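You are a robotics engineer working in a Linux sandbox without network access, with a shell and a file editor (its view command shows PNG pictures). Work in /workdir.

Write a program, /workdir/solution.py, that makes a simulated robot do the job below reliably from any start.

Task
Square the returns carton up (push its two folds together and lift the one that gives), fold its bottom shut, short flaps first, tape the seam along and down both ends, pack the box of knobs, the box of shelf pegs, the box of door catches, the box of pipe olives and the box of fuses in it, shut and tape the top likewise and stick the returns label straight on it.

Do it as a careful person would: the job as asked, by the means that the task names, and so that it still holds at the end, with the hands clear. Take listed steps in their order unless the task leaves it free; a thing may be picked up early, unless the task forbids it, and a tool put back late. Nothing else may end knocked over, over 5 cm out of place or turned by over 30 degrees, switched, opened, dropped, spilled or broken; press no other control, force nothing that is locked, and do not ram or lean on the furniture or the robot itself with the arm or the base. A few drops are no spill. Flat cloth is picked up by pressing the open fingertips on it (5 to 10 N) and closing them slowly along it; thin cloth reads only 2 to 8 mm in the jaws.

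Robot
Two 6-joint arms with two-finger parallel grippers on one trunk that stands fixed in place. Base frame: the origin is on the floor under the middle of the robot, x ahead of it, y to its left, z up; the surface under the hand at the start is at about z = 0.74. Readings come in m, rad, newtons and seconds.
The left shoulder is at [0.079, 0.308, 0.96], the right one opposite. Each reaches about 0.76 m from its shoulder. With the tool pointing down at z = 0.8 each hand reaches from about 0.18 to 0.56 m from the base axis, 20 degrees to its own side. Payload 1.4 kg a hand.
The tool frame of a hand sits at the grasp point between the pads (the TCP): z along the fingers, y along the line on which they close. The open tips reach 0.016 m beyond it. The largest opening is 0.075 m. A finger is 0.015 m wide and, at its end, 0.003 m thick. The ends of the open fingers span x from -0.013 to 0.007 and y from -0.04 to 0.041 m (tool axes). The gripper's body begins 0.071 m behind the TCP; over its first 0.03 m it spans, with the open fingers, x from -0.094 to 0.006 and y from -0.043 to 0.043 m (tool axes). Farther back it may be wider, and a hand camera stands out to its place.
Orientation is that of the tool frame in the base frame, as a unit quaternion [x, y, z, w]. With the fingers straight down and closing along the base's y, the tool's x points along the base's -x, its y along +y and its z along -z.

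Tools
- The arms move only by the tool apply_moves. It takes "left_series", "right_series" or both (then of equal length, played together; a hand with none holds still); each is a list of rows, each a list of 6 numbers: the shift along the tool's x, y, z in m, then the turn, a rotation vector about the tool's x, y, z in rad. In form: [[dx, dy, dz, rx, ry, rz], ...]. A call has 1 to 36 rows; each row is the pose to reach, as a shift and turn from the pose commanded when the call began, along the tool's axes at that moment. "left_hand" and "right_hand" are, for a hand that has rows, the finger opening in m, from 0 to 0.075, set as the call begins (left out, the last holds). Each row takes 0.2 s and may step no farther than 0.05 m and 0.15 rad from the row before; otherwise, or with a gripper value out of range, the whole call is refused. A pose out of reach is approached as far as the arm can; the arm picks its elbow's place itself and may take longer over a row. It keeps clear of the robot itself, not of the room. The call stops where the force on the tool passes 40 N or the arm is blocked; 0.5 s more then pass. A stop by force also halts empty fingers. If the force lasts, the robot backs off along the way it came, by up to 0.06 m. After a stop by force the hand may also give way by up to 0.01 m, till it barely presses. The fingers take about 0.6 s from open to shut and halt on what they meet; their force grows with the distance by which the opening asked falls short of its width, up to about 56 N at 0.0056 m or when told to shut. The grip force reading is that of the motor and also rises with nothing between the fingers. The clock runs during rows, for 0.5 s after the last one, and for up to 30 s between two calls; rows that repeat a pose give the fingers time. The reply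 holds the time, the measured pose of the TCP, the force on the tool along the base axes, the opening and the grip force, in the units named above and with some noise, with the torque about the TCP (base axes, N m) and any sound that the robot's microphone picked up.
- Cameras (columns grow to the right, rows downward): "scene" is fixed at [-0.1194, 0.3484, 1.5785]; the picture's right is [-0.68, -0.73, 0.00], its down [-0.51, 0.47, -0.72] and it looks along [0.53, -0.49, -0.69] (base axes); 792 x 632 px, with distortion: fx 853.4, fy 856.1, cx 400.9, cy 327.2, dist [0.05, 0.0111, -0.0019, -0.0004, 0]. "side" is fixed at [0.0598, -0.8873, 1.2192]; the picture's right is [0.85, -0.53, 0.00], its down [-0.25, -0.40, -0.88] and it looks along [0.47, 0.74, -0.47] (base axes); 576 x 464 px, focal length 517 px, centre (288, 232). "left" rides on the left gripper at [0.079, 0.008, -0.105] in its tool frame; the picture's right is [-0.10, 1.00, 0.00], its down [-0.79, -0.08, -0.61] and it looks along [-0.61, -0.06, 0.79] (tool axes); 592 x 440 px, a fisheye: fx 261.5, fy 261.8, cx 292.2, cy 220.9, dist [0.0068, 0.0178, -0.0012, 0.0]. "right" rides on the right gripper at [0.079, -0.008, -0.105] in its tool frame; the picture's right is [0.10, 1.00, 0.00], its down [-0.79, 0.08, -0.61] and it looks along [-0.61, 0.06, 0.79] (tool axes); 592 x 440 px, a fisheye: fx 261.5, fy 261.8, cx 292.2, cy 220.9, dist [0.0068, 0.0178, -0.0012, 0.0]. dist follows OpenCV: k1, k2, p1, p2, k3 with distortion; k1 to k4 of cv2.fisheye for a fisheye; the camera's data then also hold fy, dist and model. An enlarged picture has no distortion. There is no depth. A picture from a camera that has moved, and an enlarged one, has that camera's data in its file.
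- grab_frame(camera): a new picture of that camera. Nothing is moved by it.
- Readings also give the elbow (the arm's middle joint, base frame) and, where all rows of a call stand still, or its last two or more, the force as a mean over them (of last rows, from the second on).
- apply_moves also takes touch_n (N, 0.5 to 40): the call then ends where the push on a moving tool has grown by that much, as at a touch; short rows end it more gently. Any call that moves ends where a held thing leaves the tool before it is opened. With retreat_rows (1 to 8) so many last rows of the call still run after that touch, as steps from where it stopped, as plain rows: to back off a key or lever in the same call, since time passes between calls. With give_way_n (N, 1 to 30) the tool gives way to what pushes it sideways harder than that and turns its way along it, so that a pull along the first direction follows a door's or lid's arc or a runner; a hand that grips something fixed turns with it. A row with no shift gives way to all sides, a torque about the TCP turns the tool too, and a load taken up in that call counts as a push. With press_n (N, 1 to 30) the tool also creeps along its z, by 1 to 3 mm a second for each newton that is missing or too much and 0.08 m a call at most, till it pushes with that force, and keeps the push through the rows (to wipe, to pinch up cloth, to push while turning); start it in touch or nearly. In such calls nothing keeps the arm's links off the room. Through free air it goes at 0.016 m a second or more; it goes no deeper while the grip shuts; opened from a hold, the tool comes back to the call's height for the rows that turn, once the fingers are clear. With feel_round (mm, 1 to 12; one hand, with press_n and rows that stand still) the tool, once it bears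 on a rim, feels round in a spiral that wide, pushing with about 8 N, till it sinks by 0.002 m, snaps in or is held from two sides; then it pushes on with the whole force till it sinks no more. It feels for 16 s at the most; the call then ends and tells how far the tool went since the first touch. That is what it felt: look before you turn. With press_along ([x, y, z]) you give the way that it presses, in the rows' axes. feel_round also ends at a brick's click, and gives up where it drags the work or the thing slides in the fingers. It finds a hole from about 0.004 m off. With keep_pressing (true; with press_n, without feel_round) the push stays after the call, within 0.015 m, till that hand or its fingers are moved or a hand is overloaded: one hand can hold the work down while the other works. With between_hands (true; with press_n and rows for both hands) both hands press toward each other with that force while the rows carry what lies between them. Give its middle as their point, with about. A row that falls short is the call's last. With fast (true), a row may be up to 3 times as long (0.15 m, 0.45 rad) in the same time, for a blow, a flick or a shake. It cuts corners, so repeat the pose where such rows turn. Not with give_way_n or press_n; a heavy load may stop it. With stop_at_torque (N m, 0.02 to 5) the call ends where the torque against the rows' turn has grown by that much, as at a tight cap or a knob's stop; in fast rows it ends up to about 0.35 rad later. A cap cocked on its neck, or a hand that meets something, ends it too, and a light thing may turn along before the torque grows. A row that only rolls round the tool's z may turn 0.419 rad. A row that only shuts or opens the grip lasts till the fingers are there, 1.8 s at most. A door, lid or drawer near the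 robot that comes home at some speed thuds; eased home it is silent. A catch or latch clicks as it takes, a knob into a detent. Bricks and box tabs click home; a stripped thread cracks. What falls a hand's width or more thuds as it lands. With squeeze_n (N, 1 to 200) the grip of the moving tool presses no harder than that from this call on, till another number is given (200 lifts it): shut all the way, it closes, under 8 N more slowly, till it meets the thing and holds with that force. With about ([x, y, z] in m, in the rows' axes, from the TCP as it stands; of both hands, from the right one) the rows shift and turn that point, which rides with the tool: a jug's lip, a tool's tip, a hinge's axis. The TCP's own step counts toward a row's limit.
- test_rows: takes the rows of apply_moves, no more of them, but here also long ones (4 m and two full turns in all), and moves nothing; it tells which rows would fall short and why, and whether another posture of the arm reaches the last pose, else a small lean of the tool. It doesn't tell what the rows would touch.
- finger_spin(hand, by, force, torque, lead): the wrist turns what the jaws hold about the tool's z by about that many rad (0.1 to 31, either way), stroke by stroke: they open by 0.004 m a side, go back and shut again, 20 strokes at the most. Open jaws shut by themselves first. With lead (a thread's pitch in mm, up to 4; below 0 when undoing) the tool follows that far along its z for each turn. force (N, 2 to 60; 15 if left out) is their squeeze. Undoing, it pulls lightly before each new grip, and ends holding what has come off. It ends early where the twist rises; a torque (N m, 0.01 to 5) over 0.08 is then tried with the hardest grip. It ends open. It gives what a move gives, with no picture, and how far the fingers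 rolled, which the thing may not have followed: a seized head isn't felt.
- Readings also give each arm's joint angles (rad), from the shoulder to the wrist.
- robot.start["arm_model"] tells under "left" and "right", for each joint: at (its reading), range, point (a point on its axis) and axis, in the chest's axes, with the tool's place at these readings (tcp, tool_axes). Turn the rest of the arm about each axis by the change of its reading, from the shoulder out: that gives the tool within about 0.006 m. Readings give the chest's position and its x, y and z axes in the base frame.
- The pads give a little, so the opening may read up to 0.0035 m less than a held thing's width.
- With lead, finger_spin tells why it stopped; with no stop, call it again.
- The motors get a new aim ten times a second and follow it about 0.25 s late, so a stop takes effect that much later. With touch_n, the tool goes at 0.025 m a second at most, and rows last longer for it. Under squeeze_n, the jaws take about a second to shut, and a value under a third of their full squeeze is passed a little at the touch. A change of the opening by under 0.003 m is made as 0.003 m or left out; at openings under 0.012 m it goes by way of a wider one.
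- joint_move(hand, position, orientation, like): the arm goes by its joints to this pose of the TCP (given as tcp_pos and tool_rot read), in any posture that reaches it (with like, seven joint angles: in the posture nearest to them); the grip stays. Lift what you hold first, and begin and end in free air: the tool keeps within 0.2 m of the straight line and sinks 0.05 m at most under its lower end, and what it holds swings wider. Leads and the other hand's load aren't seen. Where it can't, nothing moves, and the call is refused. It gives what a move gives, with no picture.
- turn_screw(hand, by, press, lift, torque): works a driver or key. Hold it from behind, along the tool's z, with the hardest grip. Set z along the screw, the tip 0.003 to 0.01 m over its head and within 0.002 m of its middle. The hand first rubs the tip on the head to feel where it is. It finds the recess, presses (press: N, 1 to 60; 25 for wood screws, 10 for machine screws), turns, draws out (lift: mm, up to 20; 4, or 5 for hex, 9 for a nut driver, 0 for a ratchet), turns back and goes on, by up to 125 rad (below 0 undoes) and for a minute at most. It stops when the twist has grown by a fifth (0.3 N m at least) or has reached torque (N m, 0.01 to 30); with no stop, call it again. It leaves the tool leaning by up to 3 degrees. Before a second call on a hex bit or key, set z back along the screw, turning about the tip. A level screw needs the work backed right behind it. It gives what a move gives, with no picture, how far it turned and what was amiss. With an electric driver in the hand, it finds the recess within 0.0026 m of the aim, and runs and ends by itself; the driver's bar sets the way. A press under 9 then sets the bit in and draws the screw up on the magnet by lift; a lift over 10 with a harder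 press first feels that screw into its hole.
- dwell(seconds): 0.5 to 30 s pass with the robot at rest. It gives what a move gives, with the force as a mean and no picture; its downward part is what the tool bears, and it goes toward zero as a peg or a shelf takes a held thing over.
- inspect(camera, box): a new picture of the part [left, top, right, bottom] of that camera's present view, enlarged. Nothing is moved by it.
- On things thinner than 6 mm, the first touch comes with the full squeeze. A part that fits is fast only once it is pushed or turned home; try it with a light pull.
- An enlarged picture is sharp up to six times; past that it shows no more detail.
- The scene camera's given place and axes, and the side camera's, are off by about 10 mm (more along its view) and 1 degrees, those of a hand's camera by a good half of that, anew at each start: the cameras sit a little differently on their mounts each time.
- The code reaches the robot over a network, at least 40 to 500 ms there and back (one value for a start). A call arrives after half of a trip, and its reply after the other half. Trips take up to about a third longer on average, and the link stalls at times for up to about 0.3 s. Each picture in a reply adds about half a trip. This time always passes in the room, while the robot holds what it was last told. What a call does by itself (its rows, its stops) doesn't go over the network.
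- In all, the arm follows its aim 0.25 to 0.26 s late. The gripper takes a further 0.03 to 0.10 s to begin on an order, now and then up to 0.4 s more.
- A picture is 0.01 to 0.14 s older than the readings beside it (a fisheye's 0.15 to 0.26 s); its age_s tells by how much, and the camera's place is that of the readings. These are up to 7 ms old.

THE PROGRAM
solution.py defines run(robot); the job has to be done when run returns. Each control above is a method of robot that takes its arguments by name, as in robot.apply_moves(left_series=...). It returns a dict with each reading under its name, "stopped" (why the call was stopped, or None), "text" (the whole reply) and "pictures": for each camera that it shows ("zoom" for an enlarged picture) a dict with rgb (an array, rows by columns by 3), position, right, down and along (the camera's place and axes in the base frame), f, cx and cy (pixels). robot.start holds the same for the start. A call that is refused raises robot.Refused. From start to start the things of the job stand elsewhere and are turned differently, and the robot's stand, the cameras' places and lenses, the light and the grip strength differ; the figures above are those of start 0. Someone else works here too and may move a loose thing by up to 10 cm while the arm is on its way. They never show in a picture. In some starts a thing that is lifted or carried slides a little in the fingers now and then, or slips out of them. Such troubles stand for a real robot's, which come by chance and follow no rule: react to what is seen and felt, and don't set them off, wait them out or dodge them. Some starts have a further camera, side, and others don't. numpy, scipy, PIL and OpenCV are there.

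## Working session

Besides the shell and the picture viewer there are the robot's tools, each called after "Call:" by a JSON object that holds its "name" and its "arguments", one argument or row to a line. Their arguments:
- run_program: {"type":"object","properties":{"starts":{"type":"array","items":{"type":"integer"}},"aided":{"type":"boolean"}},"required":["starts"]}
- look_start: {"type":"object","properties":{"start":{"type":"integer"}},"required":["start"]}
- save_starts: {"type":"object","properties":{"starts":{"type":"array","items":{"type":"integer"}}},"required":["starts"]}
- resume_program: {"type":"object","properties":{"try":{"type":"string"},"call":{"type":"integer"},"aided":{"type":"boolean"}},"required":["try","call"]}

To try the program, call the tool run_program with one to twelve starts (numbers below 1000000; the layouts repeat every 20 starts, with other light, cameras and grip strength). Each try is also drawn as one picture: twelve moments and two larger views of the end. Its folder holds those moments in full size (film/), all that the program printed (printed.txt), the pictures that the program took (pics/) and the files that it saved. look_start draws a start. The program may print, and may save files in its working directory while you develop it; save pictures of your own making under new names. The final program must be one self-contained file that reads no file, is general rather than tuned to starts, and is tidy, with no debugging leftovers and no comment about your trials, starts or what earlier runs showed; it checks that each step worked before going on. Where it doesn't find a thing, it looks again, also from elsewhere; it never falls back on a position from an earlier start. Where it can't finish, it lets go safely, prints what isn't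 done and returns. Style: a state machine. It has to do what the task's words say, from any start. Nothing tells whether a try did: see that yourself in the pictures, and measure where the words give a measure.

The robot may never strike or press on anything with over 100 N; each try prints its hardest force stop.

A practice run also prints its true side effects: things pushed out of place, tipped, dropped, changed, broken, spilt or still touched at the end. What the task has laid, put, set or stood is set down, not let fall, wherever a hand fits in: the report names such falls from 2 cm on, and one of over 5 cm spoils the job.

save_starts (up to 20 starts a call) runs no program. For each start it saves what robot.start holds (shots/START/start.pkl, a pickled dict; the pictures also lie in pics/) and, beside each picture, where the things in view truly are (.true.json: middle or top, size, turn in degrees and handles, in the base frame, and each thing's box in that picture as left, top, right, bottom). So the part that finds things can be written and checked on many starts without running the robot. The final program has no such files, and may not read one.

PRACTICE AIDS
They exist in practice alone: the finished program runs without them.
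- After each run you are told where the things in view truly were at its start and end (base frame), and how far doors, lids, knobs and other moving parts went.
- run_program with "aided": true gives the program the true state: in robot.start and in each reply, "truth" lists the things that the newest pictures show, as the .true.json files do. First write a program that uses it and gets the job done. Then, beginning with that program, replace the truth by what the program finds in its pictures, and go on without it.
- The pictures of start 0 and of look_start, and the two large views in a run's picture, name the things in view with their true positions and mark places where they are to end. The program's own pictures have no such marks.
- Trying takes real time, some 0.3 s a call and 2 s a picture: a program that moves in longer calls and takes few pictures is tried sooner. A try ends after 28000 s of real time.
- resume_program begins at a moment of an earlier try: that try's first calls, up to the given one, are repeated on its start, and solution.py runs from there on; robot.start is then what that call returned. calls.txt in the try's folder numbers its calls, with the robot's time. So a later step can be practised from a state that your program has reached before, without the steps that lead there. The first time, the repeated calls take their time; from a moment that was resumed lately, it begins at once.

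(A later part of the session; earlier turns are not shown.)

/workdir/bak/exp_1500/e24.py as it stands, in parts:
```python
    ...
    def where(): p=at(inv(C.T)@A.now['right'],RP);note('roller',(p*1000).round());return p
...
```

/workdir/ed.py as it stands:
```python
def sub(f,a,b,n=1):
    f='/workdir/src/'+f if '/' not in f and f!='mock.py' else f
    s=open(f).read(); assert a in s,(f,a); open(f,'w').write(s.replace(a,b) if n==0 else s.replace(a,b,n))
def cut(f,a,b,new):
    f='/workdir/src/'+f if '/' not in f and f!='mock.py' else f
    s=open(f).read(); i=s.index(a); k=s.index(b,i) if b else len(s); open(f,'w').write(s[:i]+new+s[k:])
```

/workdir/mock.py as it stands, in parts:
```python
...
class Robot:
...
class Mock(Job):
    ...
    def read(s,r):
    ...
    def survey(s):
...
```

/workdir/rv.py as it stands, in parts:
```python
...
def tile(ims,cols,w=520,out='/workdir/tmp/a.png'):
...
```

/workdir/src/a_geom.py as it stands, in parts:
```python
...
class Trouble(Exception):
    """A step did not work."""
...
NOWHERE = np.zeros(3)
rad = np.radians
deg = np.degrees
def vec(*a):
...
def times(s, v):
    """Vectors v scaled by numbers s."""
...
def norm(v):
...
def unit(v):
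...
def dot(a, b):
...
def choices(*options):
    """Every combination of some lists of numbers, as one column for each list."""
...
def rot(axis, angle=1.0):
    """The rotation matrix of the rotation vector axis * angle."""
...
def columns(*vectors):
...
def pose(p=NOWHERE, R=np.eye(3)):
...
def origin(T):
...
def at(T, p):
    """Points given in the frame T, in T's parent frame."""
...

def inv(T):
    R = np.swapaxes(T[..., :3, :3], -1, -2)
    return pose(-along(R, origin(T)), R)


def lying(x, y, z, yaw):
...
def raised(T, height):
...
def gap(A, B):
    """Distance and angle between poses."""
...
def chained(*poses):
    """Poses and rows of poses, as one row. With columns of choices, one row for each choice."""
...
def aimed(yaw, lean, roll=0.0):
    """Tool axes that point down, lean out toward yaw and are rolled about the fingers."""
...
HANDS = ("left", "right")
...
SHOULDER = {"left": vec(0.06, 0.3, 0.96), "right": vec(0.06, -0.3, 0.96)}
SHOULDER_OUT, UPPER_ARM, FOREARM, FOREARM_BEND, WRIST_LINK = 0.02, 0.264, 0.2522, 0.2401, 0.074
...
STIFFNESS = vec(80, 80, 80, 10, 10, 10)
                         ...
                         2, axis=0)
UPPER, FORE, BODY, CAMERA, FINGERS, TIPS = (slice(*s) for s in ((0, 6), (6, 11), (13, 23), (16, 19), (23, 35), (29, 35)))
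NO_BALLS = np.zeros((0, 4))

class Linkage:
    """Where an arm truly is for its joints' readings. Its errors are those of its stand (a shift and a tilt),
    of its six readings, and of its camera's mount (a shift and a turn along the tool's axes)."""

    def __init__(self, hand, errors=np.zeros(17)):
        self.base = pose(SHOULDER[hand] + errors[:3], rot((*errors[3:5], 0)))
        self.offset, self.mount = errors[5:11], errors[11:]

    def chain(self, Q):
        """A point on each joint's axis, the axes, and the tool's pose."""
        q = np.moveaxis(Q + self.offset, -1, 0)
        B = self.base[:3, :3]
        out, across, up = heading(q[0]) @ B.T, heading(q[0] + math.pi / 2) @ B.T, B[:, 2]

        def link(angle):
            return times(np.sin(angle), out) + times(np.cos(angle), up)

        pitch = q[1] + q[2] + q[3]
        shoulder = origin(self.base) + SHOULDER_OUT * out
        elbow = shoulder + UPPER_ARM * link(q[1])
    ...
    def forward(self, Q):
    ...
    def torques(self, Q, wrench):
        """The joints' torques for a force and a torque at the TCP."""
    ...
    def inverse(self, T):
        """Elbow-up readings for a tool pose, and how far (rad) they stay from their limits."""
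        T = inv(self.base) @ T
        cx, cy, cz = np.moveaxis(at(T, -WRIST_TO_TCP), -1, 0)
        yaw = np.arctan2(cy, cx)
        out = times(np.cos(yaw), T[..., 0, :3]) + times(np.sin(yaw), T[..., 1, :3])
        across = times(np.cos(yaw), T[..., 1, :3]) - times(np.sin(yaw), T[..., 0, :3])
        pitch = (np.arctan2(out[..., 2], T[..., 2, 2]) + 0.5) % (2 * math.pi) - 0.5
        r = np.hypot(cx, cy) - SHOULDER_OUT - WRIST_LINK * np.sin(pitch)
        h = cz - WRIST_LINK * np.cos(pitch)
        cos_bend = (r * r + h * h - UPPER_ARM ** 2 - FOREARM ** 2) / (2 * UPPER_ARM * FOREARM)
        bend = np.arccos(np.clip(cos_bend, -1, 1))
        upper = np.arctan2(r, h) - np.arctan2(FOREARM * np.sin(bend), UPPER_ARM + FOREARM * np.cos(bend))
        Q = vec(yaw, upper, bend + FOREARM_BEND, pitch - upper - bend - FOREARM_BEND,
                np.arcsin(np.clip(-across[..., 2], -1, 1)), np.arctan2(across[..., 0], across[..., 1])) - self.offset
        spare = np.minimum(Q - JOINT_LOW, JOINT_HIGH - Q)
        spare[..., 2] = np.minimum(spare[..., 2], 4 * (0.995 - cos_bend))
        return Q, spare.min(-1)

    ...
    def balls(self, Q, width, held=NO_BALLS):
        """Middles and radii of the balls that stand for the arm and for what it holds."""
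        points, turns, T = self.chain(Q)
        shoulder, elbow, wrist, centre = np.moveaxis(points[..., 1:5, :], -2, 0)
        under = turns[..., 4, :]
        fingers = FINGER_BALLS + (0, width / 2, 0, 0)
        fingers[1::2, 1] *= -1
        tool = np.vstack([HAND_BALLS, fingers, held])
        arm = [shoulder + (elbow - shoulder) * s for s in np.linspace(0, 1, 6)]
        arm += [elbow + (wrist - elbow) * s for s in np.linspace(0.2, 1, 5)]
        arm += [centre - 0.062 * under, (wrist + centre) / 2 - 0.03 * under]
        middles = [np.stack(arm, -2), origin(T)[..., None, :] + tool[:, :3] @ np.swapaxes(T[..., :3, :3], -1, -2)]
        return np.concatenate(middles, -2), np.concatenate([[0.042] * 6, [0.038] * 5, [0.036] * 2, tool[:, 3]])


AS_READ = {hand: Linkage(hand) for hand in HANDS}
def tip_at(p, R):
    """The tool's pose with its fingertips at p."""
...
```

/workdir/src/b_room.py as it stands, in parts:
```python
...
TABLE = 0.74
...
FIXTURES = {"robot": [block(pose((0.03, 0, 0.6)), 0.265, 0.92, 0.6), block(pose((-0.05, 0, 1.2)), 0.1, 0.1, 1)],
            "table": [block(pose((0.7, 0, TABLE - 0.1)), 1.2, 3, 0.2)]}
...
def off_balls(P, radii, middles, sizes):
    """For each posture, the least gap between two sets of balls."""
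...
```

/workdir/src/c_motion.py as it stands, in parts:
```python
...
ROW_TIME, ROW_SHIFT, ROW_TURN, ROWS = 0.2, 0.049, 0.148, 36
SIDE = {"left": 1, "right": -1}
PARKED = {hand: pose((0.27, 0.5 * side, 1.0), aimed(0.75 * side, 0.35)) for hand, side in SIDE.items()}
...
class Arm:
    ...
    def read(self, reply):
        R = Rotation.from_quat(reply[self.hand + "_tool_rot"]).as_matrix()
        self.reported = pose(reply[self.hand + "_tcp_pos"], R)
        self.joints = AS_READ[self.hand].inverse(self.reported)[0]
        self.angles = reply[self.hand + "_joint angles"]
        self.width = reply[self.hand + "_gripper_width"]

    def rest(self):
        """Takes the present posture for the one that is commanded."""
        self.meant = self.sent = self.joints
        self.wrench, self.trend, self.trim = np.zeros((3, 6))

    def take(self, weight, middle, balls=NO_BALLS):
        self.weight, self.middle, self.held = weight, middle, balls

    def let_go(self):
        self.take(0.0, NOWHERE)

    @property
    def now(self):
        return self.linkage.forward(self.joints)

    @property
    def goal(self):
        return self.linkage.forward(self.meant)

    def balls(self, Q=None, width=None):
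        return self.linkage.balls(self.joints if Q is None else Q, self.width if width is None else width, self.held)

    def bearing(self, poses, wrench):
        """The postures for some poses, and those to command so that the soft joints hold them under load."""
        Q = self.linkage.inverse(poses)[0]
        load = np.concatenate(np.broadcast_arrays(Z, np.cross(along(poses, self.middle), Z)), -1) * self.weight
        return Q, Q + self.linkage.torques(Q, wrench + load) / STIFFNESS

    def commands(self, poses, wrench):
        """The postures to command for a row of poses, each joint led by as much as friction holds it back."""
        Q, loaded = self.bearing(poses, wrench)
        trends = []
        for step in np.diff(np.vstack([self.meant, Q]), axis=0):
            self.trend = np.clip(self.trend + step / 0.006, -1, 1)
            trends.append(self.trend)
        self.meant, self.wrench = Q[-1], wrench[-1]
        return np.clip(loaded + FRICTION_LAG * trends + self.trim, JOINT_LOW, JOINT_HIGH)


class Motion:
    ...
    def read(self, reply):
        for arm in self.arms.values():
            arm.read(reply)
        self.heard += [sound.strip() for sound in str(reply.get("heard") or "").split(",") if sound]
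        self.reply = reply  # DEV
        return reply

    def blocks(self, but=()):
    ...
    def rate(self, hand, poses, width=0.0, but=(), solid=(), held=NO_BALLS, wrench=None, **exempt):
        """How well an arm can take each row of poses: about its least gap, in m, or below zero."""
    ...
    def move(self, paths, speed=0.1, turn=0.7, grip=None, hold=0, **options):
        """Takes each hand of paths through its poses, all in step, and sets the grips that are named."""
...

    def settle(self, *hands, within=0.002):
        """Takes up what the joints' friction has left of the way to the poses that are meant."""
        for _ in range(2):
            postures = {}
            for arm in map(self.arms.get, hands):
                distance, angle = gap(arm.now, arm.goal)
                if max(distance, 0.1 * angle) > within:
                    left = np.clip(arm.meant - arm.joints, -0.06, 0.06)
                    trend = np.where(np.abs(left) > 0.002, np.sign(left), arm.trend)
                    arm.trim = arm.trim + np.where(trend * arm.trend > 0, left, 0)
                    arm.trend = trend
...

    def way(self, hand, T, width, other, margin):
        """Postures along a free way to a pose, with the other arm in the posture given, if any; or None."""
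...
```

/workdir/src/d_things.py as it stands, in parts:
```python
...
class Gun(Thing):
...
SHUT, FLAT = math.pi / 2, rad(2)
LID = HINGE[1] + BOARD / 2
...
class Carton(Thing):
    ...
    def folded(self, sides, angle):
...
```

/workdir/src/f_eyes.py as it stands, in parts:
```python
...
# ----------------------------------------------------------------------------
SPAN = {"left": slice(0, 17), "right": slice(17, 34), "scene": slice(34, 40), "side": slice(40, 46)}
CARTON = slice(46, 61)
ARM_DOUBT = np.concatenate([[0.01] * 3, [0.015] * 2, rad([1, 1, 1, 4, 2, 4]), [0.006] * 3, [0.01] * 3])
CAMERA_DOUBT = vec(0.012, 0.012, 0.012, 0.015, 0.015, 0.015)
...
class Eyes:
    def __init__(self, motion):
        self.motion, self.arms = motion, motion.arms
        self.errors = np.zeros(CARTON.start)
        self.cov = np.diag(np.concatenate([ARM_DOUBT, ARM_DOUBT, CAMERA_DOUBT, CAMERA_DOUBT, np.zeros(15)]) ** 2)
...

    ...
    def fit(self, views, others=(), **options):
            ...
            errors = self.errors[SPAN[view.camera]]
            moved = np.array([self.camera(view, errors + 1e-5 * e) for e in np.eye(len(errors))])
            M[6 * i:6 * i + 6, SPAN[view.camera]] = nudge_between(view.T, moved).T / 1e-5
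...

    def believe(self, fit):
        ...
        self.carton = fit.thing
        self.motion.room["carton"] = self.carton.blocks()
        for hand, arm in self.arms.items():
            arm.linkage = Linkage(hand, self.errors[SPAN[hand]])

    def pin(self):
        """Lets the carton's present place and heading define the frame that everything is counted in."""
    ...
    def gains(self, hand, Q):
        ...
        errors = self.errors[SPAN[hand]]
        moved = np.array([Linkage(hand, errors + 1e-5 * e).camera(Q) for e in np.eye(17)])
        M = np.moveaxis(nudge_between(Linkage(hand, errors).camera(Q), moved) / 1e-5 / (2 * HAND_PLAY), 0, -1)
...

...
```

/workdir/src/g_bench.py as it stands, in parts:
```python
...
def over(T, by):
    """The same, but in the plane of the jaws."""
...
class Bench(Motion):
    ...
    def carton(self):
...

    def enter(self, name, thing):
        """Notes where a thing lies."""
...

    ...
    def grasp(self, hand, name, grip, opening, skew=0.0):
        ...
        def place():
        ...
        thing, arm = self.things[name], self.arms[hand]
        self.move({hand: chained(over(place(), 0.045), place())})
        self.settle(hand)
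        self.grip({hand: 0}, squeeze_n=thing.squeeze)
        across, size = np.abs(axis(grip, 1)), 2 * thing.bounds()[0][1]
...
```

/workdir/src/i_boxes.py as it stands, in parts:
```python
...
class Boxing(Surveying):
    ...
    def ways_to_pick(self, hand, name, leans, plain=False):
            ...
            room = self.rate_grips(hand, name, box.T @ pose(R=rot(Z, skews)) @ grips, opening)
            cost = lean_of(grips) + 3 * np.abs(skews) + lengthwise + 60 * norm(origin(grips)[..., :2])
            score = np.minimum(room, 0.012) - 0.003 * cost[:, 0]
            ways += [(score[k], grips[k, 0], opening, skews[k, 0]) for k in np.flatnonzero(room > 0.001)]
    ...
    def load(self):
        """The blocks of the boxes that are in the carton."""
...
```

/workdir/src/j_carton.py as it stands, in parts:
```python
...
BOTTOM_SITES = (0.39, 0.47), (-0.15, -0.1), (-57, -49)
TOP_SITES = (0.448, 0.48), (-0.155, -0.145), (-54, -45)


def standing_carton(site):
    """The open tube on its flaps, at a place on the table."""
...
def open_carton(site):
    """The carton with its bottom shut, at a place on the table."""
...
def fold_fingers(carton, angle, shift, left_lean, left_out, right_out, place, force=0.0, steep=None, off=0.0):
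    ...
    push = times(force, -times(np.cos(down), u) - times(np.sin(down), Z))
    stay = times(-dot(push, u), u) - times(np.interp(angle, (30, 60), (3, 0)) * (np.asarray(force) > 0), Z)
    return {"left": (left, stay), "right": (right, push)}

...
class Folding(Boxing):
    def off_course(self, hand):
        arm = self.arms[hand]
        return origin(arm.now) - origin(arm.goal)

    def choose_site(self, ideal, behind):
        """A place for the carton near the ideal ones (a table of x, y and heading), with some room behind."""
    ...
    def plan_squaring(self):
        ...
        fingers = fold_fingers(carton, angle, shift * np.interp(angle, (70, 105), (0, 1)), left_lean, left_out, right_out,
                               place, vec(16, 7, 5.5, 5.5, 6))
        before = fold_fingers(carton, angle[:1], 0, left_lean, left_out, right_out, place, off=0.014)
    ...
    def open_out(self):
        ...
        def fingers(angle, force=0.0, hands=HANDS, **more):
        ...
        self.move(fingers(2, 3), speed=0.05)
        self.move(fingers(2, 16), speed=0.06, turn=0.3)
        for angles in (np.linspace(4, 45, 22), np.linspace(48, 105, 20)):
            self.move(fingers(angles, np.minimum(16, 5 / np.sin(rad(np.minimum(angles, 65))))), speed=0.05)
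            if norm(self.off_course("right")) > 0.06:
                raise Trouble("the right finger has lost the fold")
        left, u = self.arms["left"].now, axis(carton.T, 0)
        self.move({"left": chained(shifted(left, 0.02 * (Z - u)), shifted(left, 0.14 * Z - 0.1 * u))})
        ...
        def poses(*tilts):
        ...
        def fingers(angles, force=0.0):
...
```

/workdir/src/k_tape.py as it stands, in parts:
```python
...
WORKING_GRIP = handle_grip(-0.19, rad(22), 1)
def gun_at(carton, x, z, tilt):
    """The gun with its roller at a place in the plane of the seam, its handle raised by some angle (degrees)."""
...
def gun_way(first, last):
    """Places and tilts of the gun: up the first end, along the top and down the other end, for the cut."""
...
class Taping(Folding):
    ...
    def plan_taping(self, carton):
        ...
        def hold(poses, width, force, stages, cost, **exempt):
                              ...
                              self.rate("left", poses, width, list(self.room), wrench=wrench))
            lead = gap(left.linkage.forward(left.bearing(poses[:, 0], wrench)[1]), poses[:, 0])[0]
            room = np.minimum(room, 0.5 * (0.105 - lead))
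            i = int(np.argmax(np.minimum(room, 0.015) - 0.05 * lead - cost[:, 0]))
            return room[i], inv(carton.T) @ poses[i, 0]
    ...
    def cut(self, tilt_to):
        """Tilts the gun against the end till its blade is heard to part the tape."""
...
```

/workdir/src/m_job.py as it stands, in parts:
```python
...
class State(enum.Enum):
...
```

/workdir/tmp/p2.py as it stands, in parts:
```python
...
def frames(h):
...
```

```bash
cd /workdir && cp -r src bak/src_1730
cat > tmp/e1.py <<'E'
from ed import *
f='src/a_geom.py'
sub(f,'''UPPER, FORE, BODY, CAMERA, FINGERS, TIPS = (slice(*s) for s in ((0, 6), (6, 11), (13, 23), (16, 19), (23, 35), (29, 35)))''',
'''FOREARM_BALLS = np.array([(0.027, y, 0.051, 0.05) for y in (-0.035, 0.035)]
                         + [(x, 0, 0.06, 0.036) for x in (0.086, 0.12, 0.155, 0.19)] + [(0.245, 0, 0.06, 0.048)])
FORE, BODY, CAMERA, FINGERS, TIPS = (slice(*s) for s in ((6, 13), (15, 25), (18, 21), (25, 37), (31, 37)))''')
sub(f,'''class Linkage:
    """Where an arm truly is for its joints' readings. Its errors are those of its stand (a shift and a tilt),
    of its six readings, and of its camera's mount (a shift and a turn along the tool's axes)."""

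    def __init__(self, hand, errors=np.zeros(17)):
        self.base = pose(SHOULDER[hand] + errors[:3], rot((*errors[3:5], 0)))
        self.offset, self.mount = errors[5:11], errors[11:]

    def chain(self, Q):
        """A point on each joint's axis, the axes, and the tool's pose."""
        q = np.moveaxis(Q + self.offset, -1, 0)
''','''def own_weight(Q):
    """The torques that an arm's weight puts on its joints."""
    _, upper, elbow, wrist, sway, _ = np.moveaxis(Q, -1, 0)
    pitch = upper + elbow + wrist
    at_wrist = (0.93 + 0.57 * np.cos(sway)) * np.sin(pitch)
    at_elbow = at_wrist + 5 * np.sin(upper + elbow - FOREARM_BEND)
    return vec(0, at_elbow + 8.3 * np.sin(upper), at_elbow, at_wrist, 0.57 * np.sin(sway) * np.cos(pitch), 0)


class Linkage:
    """Where an arm truly is for its joints' readings. Its errors are those of its stand (a shift and a tilt),
    of its six readings and of its camera's mount (a shift and a turn along the tool's axes), and how much
    its large and its small joints give beyond their motors."""

    def __init__(self, hand, errors=np.zeros(19)):
        self.base = pose(SHOULDER[hand] + errors[:3], rot((*errors[3:5], 0)))
        self.offset, self.mount, self.give = errors[5:11], errors[11:17], np.repeat(errors[17:], 3)

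    def sag(self, Q):
        return self.offset + self.give / STIFFNESS * own_weight(Q)

    def chain(self, Q):
        """A point on each joint's axis, the axes, and the tool's pose."""
        q = np.moveaxis(Q + self.sag(Q), -1, 0)
''')
sub(f,'''np.arctan2(across[..., 0], across[..., 1])) - self.offset
''','''np.arctan2(across[..., 0], across[..., 1]))
        Q = Q - self.sag(Q - self.sag(Q - self.offset))
''')
sub(f,'''        under = turns[..., 4, :]
''','''        across, under = turns[..., 1, :], turns[..., 4, :]
        line = unit(wrist - elbow)
        forearm = pose(elbow, columns(line, across, np.cross(line, across)) @ rot(Y, FOREARM_BEND))
''')
sub(f,'''        arm = [shoulder + (elbow - shoulder) * s for s in np.linspace(0, 1, 6)]
        arm += [elbow + (wrist - elbow) * s for s in np.linspace(0.2, 1, 5)]
        arm += [centre - 0.062 * under, (wrist + centre) / 2 - 0.03 * under]
        middles = [np.stack(arm, -2), origin(T)[..., None, :] + tool[:, :3] @ np.swapaxes(T[..., :3, :3], -1, -2)]
        return np.concatenate(middles, -2), np.concatenate([[0.042] * 6, [0.038] * 5, [0.036] * 2, tool[:, 3]])''',
'''        middles = [np.stack([shoulder + (elbow - shoulder) * s for s in np.linspace(0, 1, 6)], -2),
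                   all_at(forearm, FOREARM_BALLS[:, :3]),
                   np.stack([centre - 0.062 * under, 0.35 * wrist + 0.65 * centre - 0.015 * under], -2), all_at(T, tool[:, :3])]
        return np.concatenate(middles, -2), np.concatenate([[0.042] * 5, [0.047], FOREARM_BALLS[:, 3], [0.038, 0.04], tool[:, 3]])''')
sub(f,'''def inv(T):''','''def all_at(T, P):
    """A list of points, for each of some frames."""
    return origin(T)[..., None, :] + P @ np.swapaxes(T[..., :3, :3], -1, -2)


def inv(T):''')
f='src/c_motion.py'
sub(f,"self.joints = AS_READ[self.hand].inverse(self.reported)[0]","self.readings = AS_READ[self.hand].inverse(self.reported)[0]")
sub(f,"self.meant = self.sent = self.joints","self.meant = self.sent = self.readings")
sub(f,'''    @property
    def now(self):''','''    @property
    def joints(self):
        """The readings, less what the joints give under the present load."""
        return self.readings - self.linkage.give * (self.sent - self.readings)

    @property
    def now(self):''')
sub(f,"return Q, Q + self.linkage.torques(Q, wrench + load) / STIFFNESS","return Q, Q + self.linkage.torques(Q, wrench + load) * (1 + self.linkage.give) / STIFFNESS")
sub(f,'''        trends = []
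''','''        lead = gap(self.linkage.forward(loaded), poses)[0]
        loaded, trends = Q + times(MOST_LEAD / np.maximum(lead, MOST_LEAD), loaded - Q), []
''')
sub(f,'''SIDE = {''','''MOST_LEAD = 0.108
SIDE = {''')
sub(f,'''                if max(distance, 0.1 * angle) > within:''','''                if within < max(distance, 0.1 * angle) < 0.014:''')
sub(f,'''        """Takes up what the joints' friction has left of the way to the poses that are meant."""''','''        """Takes up what the joints' friction has left of the way to the poses that are meant.
        A hand that is farther off has met something, and is left as it is."""''')
f='src/f_eyes.py'
sub(f,'''SPAN = {"left": slice(0, 17), "right": slice(17, 34), "scene": slice(34, 40), "side": slice(40, 46)}
CARTON = slice(46, 61)
ARM_DOUBT = np.concatenate([[0.01] * 3, [0.015] * 2, rad([1, 1, 1, 4, 2, 4]), [0.006] * 3, [0.01] * 3])''',
'''SPAN = {"left": slice(0, 19), "right": slice(19, 38), "scene": slice(38, 44), "side": slice(44, 50)}
CARTON = slice(50, 65)
ARM_USUAL = np.append(np.zeros(17), (0.08, 0.15))
ARM_DOUBT = np.concatenate([[0.01] * 3, [0.015] * 2, rad([1, 1, 1, 4, 2, 4]), [0.006] * 3, [0.01] * 3, [0.035, 0.06]])''')
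sub(f,"self.errors = np.zeros(CARTON.start)","self.errors = np.concatenate([ARM_USUAL, ARM_USUAL, np.zeros(12)])\n        self.correct_arms()")
sub(f,'''        self.motion.room["carton"] = self.carton.blocks()
        for hand, arm''','''        self.motion.room["carton"] = self.carton.blocks()
        self.correct_arms()

    def correct_arms(self):
        for hand, arm''')
sub(f,"for e in np.eye(17)])","for e in np.eye(len(errors))])")
sub('src/h_survey.py','''        for arm in self.arms.values():
            arm.linkage = AS_READ[arm.hand]
''','')
E
./py tmp/e1.py; grep -n "UPPER\b\|FORE\b" src/*.py | grep -v FOREARM; cat mock.py allmock.sh
```

```text
src/a_geom.py:202:FORE, BODY, CAMERA, FINGERS, TIPS = (slice(*s) for s in ((6, 13), (15, 25), (18, 21), (25, 37), (31, 37)))
src/b_room.py:49:    first = FORE.start - 3
src/b_room.py:55:        held, arm = slice(FINGERS.stop, None), slice(FORE.stop)
"""Planning dry run with fake vision: python3 mock.py START... (uses src/)"""
import sys,os,glob,time,traceback
sys.path.insert(0,'/workdir')
import devlib as D
exec(''.join(open(f).read() for f in sorted(glob.glob('/workdir/src/*.py'))))
LEFT=[.33,.23,.31,.33,.28,.32,.27,.39,.29,.37,.32,.42,.22,.37,.28,.32,.32,.40,.33,.32]
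class Refused(Exception): pass
class Robot:
    Refused=Refused
    def __init__(s,i): s.start=D.start(i);s._n=1;s.t=0;s.pics=0
    def dwell(s,seconds): s.t+=seconds
    def apply_moves(s,**k):
        n=max(len(k.get(h+'_series',[])) for h in HANDS);assert 0<n<=36;s._n+=1;s.t+=0.2*n+0.8
        for h in HANDS:
            if h+'_hand' in k:
                w=k[h+'_hand'];assert 0<=w<=0.075;s.job.arms[h].width=w if w>0 else s.job.between
        return {'stopped':None,'time_s':s.t}
class Mock(Job):
    between=0.0004
    def read(s,r):
        s.reply=r
        for a in s.arms.values():
            a.joints=a.meant
            spare=np.minimum(a.meant-JOINT_LOW,JOINT_HIGH-a.meant).min()
            if spare<0.0: note('!!! limit',a.hand,a.meant.round(2))
        s.heard+=['snap']
        return r
    def move(s,paths,*a,**k):
        for h,p in paths.items():
            P=p.poses if isinstance(p,Path) else np.reshape(p,(-1,4,4));m=s.arms[h].linkage.inverse(P)[1].min()
            if m<0.0: note('!!! REACH',h,round(m,2),traceback.extract_stack()[-2].name,traceback.extract_stack()[-2].lineno)
        return Job.move(s,paths,*a,**k)
    def trace(s,*a): pass
    def show(s,*a): pass
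    def checkpoint(s):
        note(f'=== {s.state.name} t={s.robot.t:.0f} calls {s.robot._n} pics {s.robot.pics} cpu {time.time()-s.t0:.0f}');return s.state.name in STOP
    def survey(s):
        T=D.truth(s.i);c=T['returns carton'];R=rot(Z,rad(c['yaw']))@rot(X,SHUT)
        s.eyes.expect(Carton(pose(vec(*c['centre'][:2],0.7436)+R@heading(FLAT)*0.085,R),FLAT),np.zeros(15))
        g=GUNS[s.i];front=g['table'][0][0];left=LEFT[s.i]
        s.table=(front,0.9),(left-1.18,left)
        s.room['card']=g['card'] or [block(lying(front+0.45,-0.38,TABLE,0)@pose(R=rot(Y,rad(12)))@pose((0.1,0,0.16)),0.2,0.46,0.36)]
        for n in BOXES:
            t=T['box of '+n];s.enter(n,Box(n).placed(lying(*t['centre'],rad(t['yaw']))))
        t=T['returns label'];s.enter(LABEL,Label().placed(lying(*t['centre'],rad(t['yaw']+90))))
        s.enter(GUN,Gun().placed(g['gun']));s.gun_home=g['gun'];s.robot.t+=45;s.robot.pics+=18
    def watch(s,hands=HANDS,shapes=None): s.robot.pics+=3
    def confirm(s,n,h): s.robot.pics+=3;return True
    def grasp(s,hand,name,grip,*a):
        s.between=np.abs(axis(grip,1))@(2*s.things[name].bounds()[0][1]);Job.grasp(s,hand,name,grip,*a);s.between=0.0004
    def pinch(s,h): s.between=0.003;Job.pinch(s,h);s.between=0.0004
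    def check_packed(s,n): s.face('right',origin(s.carton.T@s.packed[n]),Z,0.97);s.robot.pics+=1
    def gauge_gun(s): s.robot.pics+=3
    def check_tape(s):
        for h,p,n in(('right',vec(0,0,LID),Z),('right',vec(END,0,0.03),X),('left',vec(-END,0,0.03),-X)): s.face(h,at(s.carton.T,p),along(s.carton.T,n),0.7)
        return True
    def check_label(s,side): pass
    def recover(s):
        tb=traceback.extract_tb(sys.exc_info()[2]);print(' > '.join(f.name for f in tb[1:]));pickle.dump(plain(s),open('fail.pkl','wb'))
        s.tries[s.state]=99
GUNS=pickle.load(open('/workdir/tmp/guns.pkl','rb'))
TRIES=4
def main():
    STOP=os.environ.get('STOP','').split()
    for i in map(int,sys.argv[1:]):
        os.makedirs(f'/workdir/tmp/mock/{i}',exist_ok=True);os.chdir(f'/workdir/tmp/mock/{i}');os.system('rm -f trace.txt')
        r=Robot(i);j=Mock(r);r.job=j;j.i=i;j.t0=time.time();print(i,end=' ')
        try: j.run()
        except Exception: print(traceback.format_exc()[-600:])
        sys.stdout.flush()

def plot(j,extra=(),S=520):
    im=np.full((int(.75*S),int(1.0*S),3),255,np.uint8)
    def px(P): return np.stack([(0.45-P[...,1])*S,(0.85-P[...,0])*S],-1).round().astype(np.int32)
    def poly(b,c,fill=False):
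        h=cv2.convexHull(px(corners([b])))
        cv2.fillConvexPoly(im,h,c) if fill else cv2.polylines(im,[h],True,c,1,cv2.LINE_AA)
    (f,_),(r,l)=j.table;poly(block(pose(((f+.9)/2,(r+l)/2,0)),.9-f,l-r,1),(225,240,250),True)
    for h in HANDS: cv2.circle(im,tuple(px(SHOULDER[h]).tolist()),int(.48*S),(170,170,170),1)
    col={'knobs':(160,0,130),'shelf pegs':(0,150,0),'door catches':(0,120,255),'pipe olives':(220,80,0),'fuses':(0,200,220)}
    for n,B in j.room.items():
        if n in FIXTURES: continue
        for b in B: poly(b,col.get(n,(80,80,80)),n in col)
    for b,c in extra: poly(b,c)
    cv2.putText(im,str(j.i),(5,20),0,.7,(0,0,0),2);return im
if __name__=='__main__': main()
#!/bin/bash
cd /workdir; export OMP_NUM_THREADS=1 OPENBLAS_NUM_THREADS=1
(python3 mock.py $(seq 0 9) > tmp/s_a.txt 2>&1 & python3 mock.py $(seq 10 19) > tmp/s_b.txt 2>&1; wait); cat tmp/s_a.txt tmp/s_b.txt | grep -v "^Not done" | cut -c1-200
```

```bash
cd /workdir && cat > tmp/e2.py <<'E'
from ed import *
f='src/j_carton.py'
sub(f,'''    stay = times(-dot(push, u), u) - times(np.interp(angle, (30, 60), (3, 0)) * (np.asarray(force) > 0), Z)
''','''    stay = (times(-dot(push, u) * np.interp(angle, (20, 45), (0.8, 1)), u)
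            - times(np.interp(angle, (20, 60), (8, 0)) * np.minimum(np.divide(force, 4), 1), Z))
''')
sub(f,"place, vec(16, 7, 5.5, 5.5, 6))","place, vec(FOLD_PUSH, 7, 5.5, 5.5, 6))")
sub(f,'''        self.move(fingers(2, 16), speed=0.06, turn=0.3)
        for angles in (np.linspace(4, 45, 22), np.linspace(48, 105, 20)):
            self.move(fingers(angles, np.minimum(16, 5 / np.sin(rad(np.minimum(angles, 65))))), speed=0.05)
            if norm(self.off_course("right")) > 0.06:
                raise Trouble("the right finger has lost the fold")
''','''        push = FOLD_PUSH + min(self.tries[self.state], 2)
        for angles in (vec(2), np.linspace(4, 45, 22), np.linspace(48, 105, 20)):
            self.move(fingers(angles, np.minimum(push, 5 / np.sin(rad(np.minimum(angles, 65))))), speed=0.05, turn=0.4)
            for hand in HANDS:
                if norm(self.off_course(hand)) > 0.06:
                    raise Trouble(f"the {hand} finger has lost its fold")
''')
sub(f,'''TOP_SITES = (0.448, 0.48), (-0.155, -0.145), (-54, -45)
''','''TOP_SITES = (0.448, 0.48), (-0.155, -0.145), (-54, -45)
FOLD_PUSH = 13.5
''')
cut(f,'''    def off_course(self, hand):''','''    def choose_site''','')
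f='src/c_motion.py'
sub(f,'''    def settle(self,''','''    def off_course(self, hand):
        arm = self.arms[hand]
        return origin(arm.now) - origin(arm.goal)

    def settle(self,''')
f='src/g_bench.py'
sub(f,'''        self.move({hand: chained(over(place(), 0.045), place())})
        self.settle(hand)
''','''        self.move({hand: over(place(), 0.04)})
        self.settle(hand)
        self.move({hand: place()}, speed=0.07)
        self.settle(hand)
        if norm(self.off_course(hand)) > 0.008:
            self.move({hand: over(place(), 0.05)})
            raise Trouble(f"the {hand} hand doesn't get down round the {name}")
''')
sub(f,'''    def enter(self, name, thing):''','''    def whim(self, shape):
        """A little chance for the scores of some choices, so that a step that failed is tried another way."""
        tries = self.tries[self.state]
        return 0.002 * min(tries, 3) * np.random.default_rng(tries).random(shape)

    def enter(self, name, thing):''')
f='src/i_boxes.py'
sub(f,"3 * np.abs(skews) + lengthwise + 60","3 * np.abs(skews) + 3 * lengthwise + 60")
sub(f,"score = np.minimum(room, 0.012) - 0.003 * cost[:, 0]","score = np.minimum(room, 0.012) - 0.003 * cost[:, 0] + self.whim(len(room))")
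f='src/k_tape.py'
sub(f,'''            lead = gap(left.linkage.forward(left.bearing(poses[:, 0], wrench)[1]), poses[:, 0])[0]
            room = np.minimum(room, 0.5 * (0.105 - lead))
''','''            told = left.bearing(poses[:, 0], wrench)[1]
            lead = gap(left.linkage.forward(told), poses[:, 0])[0]
            room, fine = np.minimum(room, 0.5 * (MOST_LEAD + 0.005 - lead)), room > -0.01
            P, sizes = left.balls(told[fine])
            room[fine] = np.minimum(room[fine], off_balls(P[:, :BODY.start], sizes[:BODY.start], *other))
''')
sub('mock.py',"a.joints=a.meant","a.readings=(a.meant+a.linkage.give*a.sent)/(1+a.linkage.give)")
E
./py tmp/e2.py; time ./allmock.sh; grep -h "taping" tmp/mock/*/trace.txt | cut -c1-130 | head -42
```

```text
0 The carton is packed, taped and labelled.
1 The carton is packed, taped and labelled.
2 The carton is packed, taped and labelled.
3 The carton is packed, taped and labelled.
4 The carton is packed, taped and labelled.
5 The carton is packed, taped and labelled.
6 The carton is packed, taped and labelled.
7 The carton is packed, taped and labelled.
8 The carton is packed, taped and labelled.
9 The carton is packed, taped and labelled.
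10 The carton is packed, taped and labelled.
11 The carton is packed, taped and labelled.
12 The carton is packed, taped and labelled.
13 The carton is packed, taped and labelled.
14 The carton is packed, taped and labelled.
15 The carton is packed, taped and labelled.
16 The carton is packed, taped and labelled.
17 The carton is packed, taped and labelled.
18 The carton is packed, taped and labelled.
19 The carton is packed, taped and labelled.
  taping [105] [30] 0.014 0.011 [-0.077 -0.     0.067] [ 0.42  0.   -0.91] 0.003 [-0.061  0.071  0.063] [ 0.71 -0.3  -0.64]
  taping [105] [35] 0.012 0.009 [-0.075  0.     0.067] [ 0.34 -0.   -0.94] 0.007 [-0.059  0.075  0.063] [ 0.53 -0.55 -0.64]
  taping [105] [25] 0.031 0.009 [-0.077  0.     0.067] [ 0.42  0.   -0.91] 0.002 [-0.058  0.076  0.063] [ 0.47 -0.6  -0.64]
  taping [105] [30] 0.018 0.003 [-0.077  0.     0.067] [ 0.42 -0.   -0.91] 0.006 [-0.059  0.071  0.065] [ 0.55 -0.34 -0.77]
  taping [105] [30] 0.014 0.011 [-0.077  0.     0.067] [ 0.42  0.   -0.91] 0.003 [-0.061  0.071  0.063] [ 0.71 -0.3  -0.64]
  taping [105] [35] 0.012 0.009 [-0.075  0.     0.067] [ 0.34 -0.   -0.94] 0.007 [-0.059  0.075  0.063] [ 0.53 -0.55 -0.64]
  taping [105] [30] 0.014 0.011 [-0.077  0.     0.067] [ 0.42  0.   -0.91] 0.003 [-0.061  0.071  0.063] [ 0.71 -0.3  -0.64]
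  taping [105] [35] 0.012 0.009 [-0.075  0.     0.067] [ 0.34 -0.   -0.94] 0.007 [-0.059  0.075  0.063] [ 0.53 -0.55 -0.64]
  taping [105] [25] 0.019 0.01 [-0.077  0.     0.067] [ 0.42 -0.   -0.91] 0.002 [-0.059  0.075  0.063] [ 0.53 -0.55 -0.64]
  taping [105] [35] 0.012 0.009 [-0.075  0.     0.067] [ 0.34 -0.   -0.94] 0.007 [-0.059  0.075  0.063] [ 0.53 -0.55 -0.64]
  taping [105] [30] 0.014 0.011 [-0.077 -0.     0.067] [ 0.42 -0.   -0.91] 0.003 [-0.061  0.071  0.063] [ 0.71 -0.3  -0.64]
  taping [105] [35] 0.012 0.009 [-0.075  0.     0.067] [ 0.34 -0.   -0.94] 0.007 [-0.059  0.075  0.063] [ 0.53 -0.55 -0.64]
  taping [105] [25] 0.019 0.01 [-0.077  0.     0.067] [ 0.42 -0.   -0.91] 0.002 [-0.059  0.075  0.063] [ 0.53 -0.55 -0.64]
  taping [105] [35] 0.012 0.009 [-0.075  0.     0.067] [ 0.34 -0.   -0.94] 0.007 [-0.059  0.075  0.063] [ 0.53 -0.55 -0.64]
  taping [105] [30] 0.014 0.011 [-0.077  0.     0.067] [ 0.42  0.   -0.91] 0.003 [-0.061  0.071  0.063] [ 0.71 -0.3  -0.64]
  taping [105] [35] 0.012 0.009 [-0.075  0.     0.067] [ 0.34 -0.   -0.94] 0.007 [-0.059  0.075  0.063] [ 0.53 -0.55 -0.64]
  taping [105] [30] 0.014 0.011 [-0.077  0.     0.067] [ 0.42  0.   -0.91] 0.003 [-0.061  0.071  0.063] [ 0.71 -0.3  -0.64]
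  taping [105] [35] 0.012 0.009 [-0.075  0.     0.067] [ 0.34 -0.   -0.94] 0.007 [-0.059  0.075  0.063] [ 0.53 -0.55 -0.64]
  taping [105] [30] 0.014 0.011 [-0.077  0.     0.067] [ 0.42 -0.   -0.91] 0.003 [-0.061  0.071  0.063] [ 0.71 -0.3  -0.64]
  taping [105] [35] 0.012 0.009 [-0.075  0.     0.067] [ 0.34 -0.   -0.94] 0.007 [-0.059  0.075  0.063] [ 0.53 -0.55 -0.64]
  taping [105] [25] 0.02 0.01 [-0.077  0.     0.067] [ 0.42 -0.   -0.91] -0.002 [-0.059  0.075  0.063] [ 0.53 -0.55 -0.64]
  taping [105] [35] 0.012 0.009 [-0.075  0.     0.067] [ 0.34 -0.   -0.94] 0.007 [-0.059  0.075  0.063] [ 0.53 -0.55 -0.64]
  taping [105] [30] 0.014 0.011 [-0.077 -0.     0.067] [ 0.42 -0.   -0.91] 0.003 [-0.061  0.071  0.063] [ 0.71 -0.3  -0.64]
  taping [105] [35] 0.012 0.009 [-0.075  0.     0.067] [ 0.34 -0.   -0.94] 0.007 [-0.059  0.075  0.063] [ 0.53 -0.55 -0.64]
  taping [105] [30] 0.014 0.011 [-0.077  0.     0.067] [ 0.42  0.   -0.91] 0.003 [-0.061  0.071  0.063] [ 0.71 -0.3  -0.64]
  taping [105] [35] 0.012 0.009 [-0.075  0.     0.067] [ 0.34 -0.   -0.94] 0.007 [-0.059  0.075  0.063] [ 0.53 -0.55 -0.64]
  taping [105] [30] 0.014 0.011 [-0.077  0.     0.067] [ 0.42 -0.   -0.91] 0.003 [-0.061  0.071  0.063] [ 0.71 -0.3  -0.64]
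  taping [105] [35] 0.012 0.009 [-0.075  0.     0.067] [ 0.34 -0.   -0.94] 0.007 [-0.059  0.075  0.063] [ 0.53 -0.55 -0.64]
  taping [105] [30] 0.014 0.011 [-0.077  0.     0.067] [ 0.42  0.   -0.91] 0.003 [-0.061  0.071  0.063] [ 0.71 -0.3  -0.64]
  taping [105] [35] 0.012 0.009 [-0.075  0.     0.067] [ 0.34 -0.   -0.94] 0.007 [-0.059  0.075  0.063] [ 0.53 -0.55 -0.64]
  taping [105] [30] 0.014 0.011 [-0.077  0.     0.067] [ 0.42  0.   -0.91] 0.003 [-0.061  0.071  0.063] [ 0.71 -0.3  -0.64]
  taping [105] [35] 0.012 0.009 [-0.075  0.     0.067] [ 0.34 -0.   -0.94] 0.007 [-0.059  0.075  0.063] [ 0.53 -0.55 -0.64]
  taping [105] [25] 0.016 0.011 [-0.077  0.     0.067] [ 0.42 -0.   -0.91] 0.009 [-0.059  0.075  0.063] [ 0.53 -0.55 -0.64]
  taping [105] [35] 0.012 0.009 [-0.075  0.     0.067] [ 0.34 -0.   -0.94] 0.007 [-0.059  0.075  0.063] [ 0.53 -0.55 -0.64]
  taping [105] [30] 0.014 0.011 [-0.077  0.     0.067] [ 0.42  0.   -0.91] 0.003 [-0.061  0.071  0.063] [ 0.71 -0.3  -0.64]
  taping [105] [35] 0.012 0.009 [-0.075  0.     0.067] [ 0.34 -0.   -0.94] 0.007 [-0.059  0.075  0.063] [ 0.53 -0.55 -0.64]
  taping [105] [30] 0.014 0.011 [-0.077  0.     0.067] [ 0.42  0.   -0.91] 0.003 [-0.061  0.071  0.063] [ 0.71 -0.3  -0.64]
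  taping [105] [35] 0.012 0.009 [-0.075  0.     0.067] [ 0.34 -0.   -0.94] 0.007 [-0.059  0.075  0.063] [ 0.53 -0.55 -0.64]
  taping [105] [30] 0.014 0.011 [-0.077  0.     0.067] [ 0.42  0.   -0.91] 0.003 [-0.061  0.071  0.063] [ 0.71 -0.3  -0.64]
  taping [105] [35] 0.012 0.009 [-0.075  0.     0.067] [ 0.34 -0.   -0.94] 0.007 [-0.059  0.075  0.063] [ 0.53 -0.55 -0.64]
real	2m26.333s
user	4m6.586s
sys	0m26.071s
```

```bash
cd /workdir && cat > tmp/s3.py <<'E'
import sys;sys.path.insert(0,'/workdir')
exec(open('/workdir/mock.py').read().split('def main')[0])
def note(*a): pass
r=Robot(10);j=Mock(r);r.job=j;j.i=10;j.survey();j.room=dict(FIXTURES);j.state=State.BOTTOM_TAPE
right,left=j.arms['right'],j.arms['left']
balls=Gun().balls();held=np.column_stack([at(inv(WORKING_GRIP),balls[:,:3]),balls[:,3]])
def test(x,y,yaw,top,force,last):
    site=lying(x,y,TABLE,rad(yaw));c=open_carton(site) if top else standing_carton(site)
    shut=c.folded(range(4),SHUT)
    poses=gun_at(c,*gun_way(105,last))@WORKING_GRIP
    g=j.rate('right',poses[None],0.02,touched=shut.blocks(),held=held)[0]
    M,radii=right.linkage.balls(right.linkage.inverse(poses)[0],0.02,held)
    other=M[2:].reshape(-1,3),np.tile(radii,5)
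    hx,hy,yw,lean,roll=choices((-0.08,-0.05,-0.02,0.01),(0.07,),rad(np.arange(-160,-29,12)),rad(np.arange(20,71,10)),rad(np.arange(-180,180,30)))
    P=tip_at(at(c.T,vec(hx,hy,LID)),aimed(yw,lean,roll));wrench=np.append(-force*Z,NOWHERE)
    room=np.minimum(j.rate('left',chained(raised(P,0.05),P),0,other=other,touched=shut.blocks()),j.rate('left',P,0,wrench=wrench))
    told=left.bearing(P[:,0],wrench)[1];lead=gap(left.linkage.forward(told),P[:,0])[0]
    room=np.where(lead<0.11,room,-1);i=np.argmax(room)
    return g,room[i],(hx[i,0],round(deg(yw[i,0])),round(deg(lean[i,0])),round(deg(roll[i,0])),round(lead[i],3))
if __name__=='__main__':
  for top in (0,1):
    for yaw in (-57,-50,-43):
        for x in (0.39,0.42,0.45,0.48):
            print(top,yaw,x,' | '.join('%3.0f %3.0f %s'%(1000*a,1000*b,[float(v) for v in c][:3]) for y in (-0.18,-0.15,-0.12) for a,b,c in [test(x,y,yaw,top,12,32)]))
E
OMP_NUM_THREADS=1 ./py tmp/s3.py
```

```text
0 -57 0.39  16  35 [-0.08, -88.0, 50.0] |  16  35 [-0.08, -88.0, 50.0] |  15  30 [-0.08, -88.0, 50.0]
0 -57 0.42  22  31 [-0.08, -88.0, 50.0] |  21  29 [-0.08, -88.0, 60.0] |  20  26 [-0.08, -88.0, 60.0]
0 -57 0.45  28  29 [-0.08, -88.0, 60.0] |  26  26 [-0.08, -88.0, 60.0] |  25  20 [-0.08, -88.0, 70.0]
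0 -57 0.48  33  24 [-0.08, -88.0, 60.0] |  32  23 [-0.08, -88.0, 70.0] |  30  16 [-0.08, -88.0, 70.0]
0 -50 0.39   4  39 [-0.08, -100.0, 50.0] |   4  38 [-0.08, -100.0, 50.0] |   4  37 [-0.08, -88.0, 50.0]
0 -50 0.42  26  37 [-0.08, -88.0, 50.0] |  25  37 [-0.08, -88.0, 50.0] |  25  35 [-0.08, -88.0, 50.0]
0 -50 0.45  33  37 [-0.08, -88.0, 50.0] |  32  32 [-0.08, -76.0, 50.0] |  31  32 [-0.08, -76.0, 50.0]
0 -50 0.48   6  32 [-0.08, -76.0, 50.0] |  29  32 [-0.08, -76.0, 50.0] |  37  28 [-0.08, -76.0, 50.0]
0 -43 0.39 -12  40 [-0.08, -100.0, 50.0] | -11  40 [-0.08, -100.0, 50.0] | -12  40 [-0.08, -100.0, 50.0]
0 -43 0.42  20  40 [-0.08, -100.0, 50.0] |  14  40 [-0.08, -100.0, 50.0] |  12  40 [-0.08, -100.0, 50.0]
0 -43 0.45 -1217  38 [-0.08, -88.0, 50.0] |  12  38 [-0.08, -88.0, 50.0] |  31  38 [-0.08, -88.0, 50.0]
0 -43 0.48 -1930  38 [-0.08, -88.0, 50.0] | -1569  38 [-0.08, -88.0, 50.0] | -1281  35 [-0.08, -76.0, 50.0]
1 -57 0.39 -19  38 [-0.08, -100.0, 40.0] | -19  40 [-0.08, -112.0, 50.0] | -19  38 [-0.08, -100.0, 40.0]
1 -57 0.42 -14  38 [-0.08, -100.0, 50.0] | -14  38 [-0.08, -100.0, 50.0] | -14  38 [-0.08, -100.0, 50.0]
1 -57 0.45  16  35 [-0.08, -88.0, 50.0] |  16  35 [-0.08, -88.0, 50.0] |  16  35 [-0.08, -88.0, 50.0]
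1 -57 0.48  33  30 [-0.08, -88.0, 50.0] |  32  29 [-0.08, -88.0, 60.0] |  30  29 [-0.08, -88.0, 60.0]
1 -50 0.39 -19  40 [-0.08, -112.0, 50.0] | -19  40 [-0.08, -112.0, 50.0] | -19  40 [-0.08, -112.0, 50.0]
1 -50 0.42 -19  40 [-0.08, -100.0, 40.0] | -19  40 [-0.08, -100.0, 40.0] | -19  40 [-0.08, -100.0, 40.0]
1 -50 0.45   1  39 [-0.08, -100.0, 50.0] |   1  39 [-0.08, -100.0, 50.0] |   1  39 [-0.08, -100.0, 50.0]
1 -50 0.48  31  37 [-0.08, -88.0, 50.0] |  31  37 [-0.08, -88.0, 50.0] |  31  37 [-0.08, -88.0, 50.0]
1 -43 0.39 -19  40 [-0.08, -100.0, 50.0] | -19  40 [-0.08, -100.0, 50.0] | -19  40 [-0.08, -100.0, 50.0]
1 -43 0.42 -19  40 [-0.08, -100.0, 50.0] | -19  40 [-0.08, -100.0, 50.0] | -19  40 [-0.08, -100.0, 50.0]
1 -43 0.45  -9  40 [-0.08, -100.0, 50.0] |  -9  40 [-0.08, -100.0, 50.0] |  -9  40 [-0.08, -100.0, 50.0]
1 -43 0.48  17  40 [-0.08, -88.0, 40.0] |  17  40 [-0.08, -100.0, 50.0] |  17  40 [-0.08, -100.0, 50.0]
```

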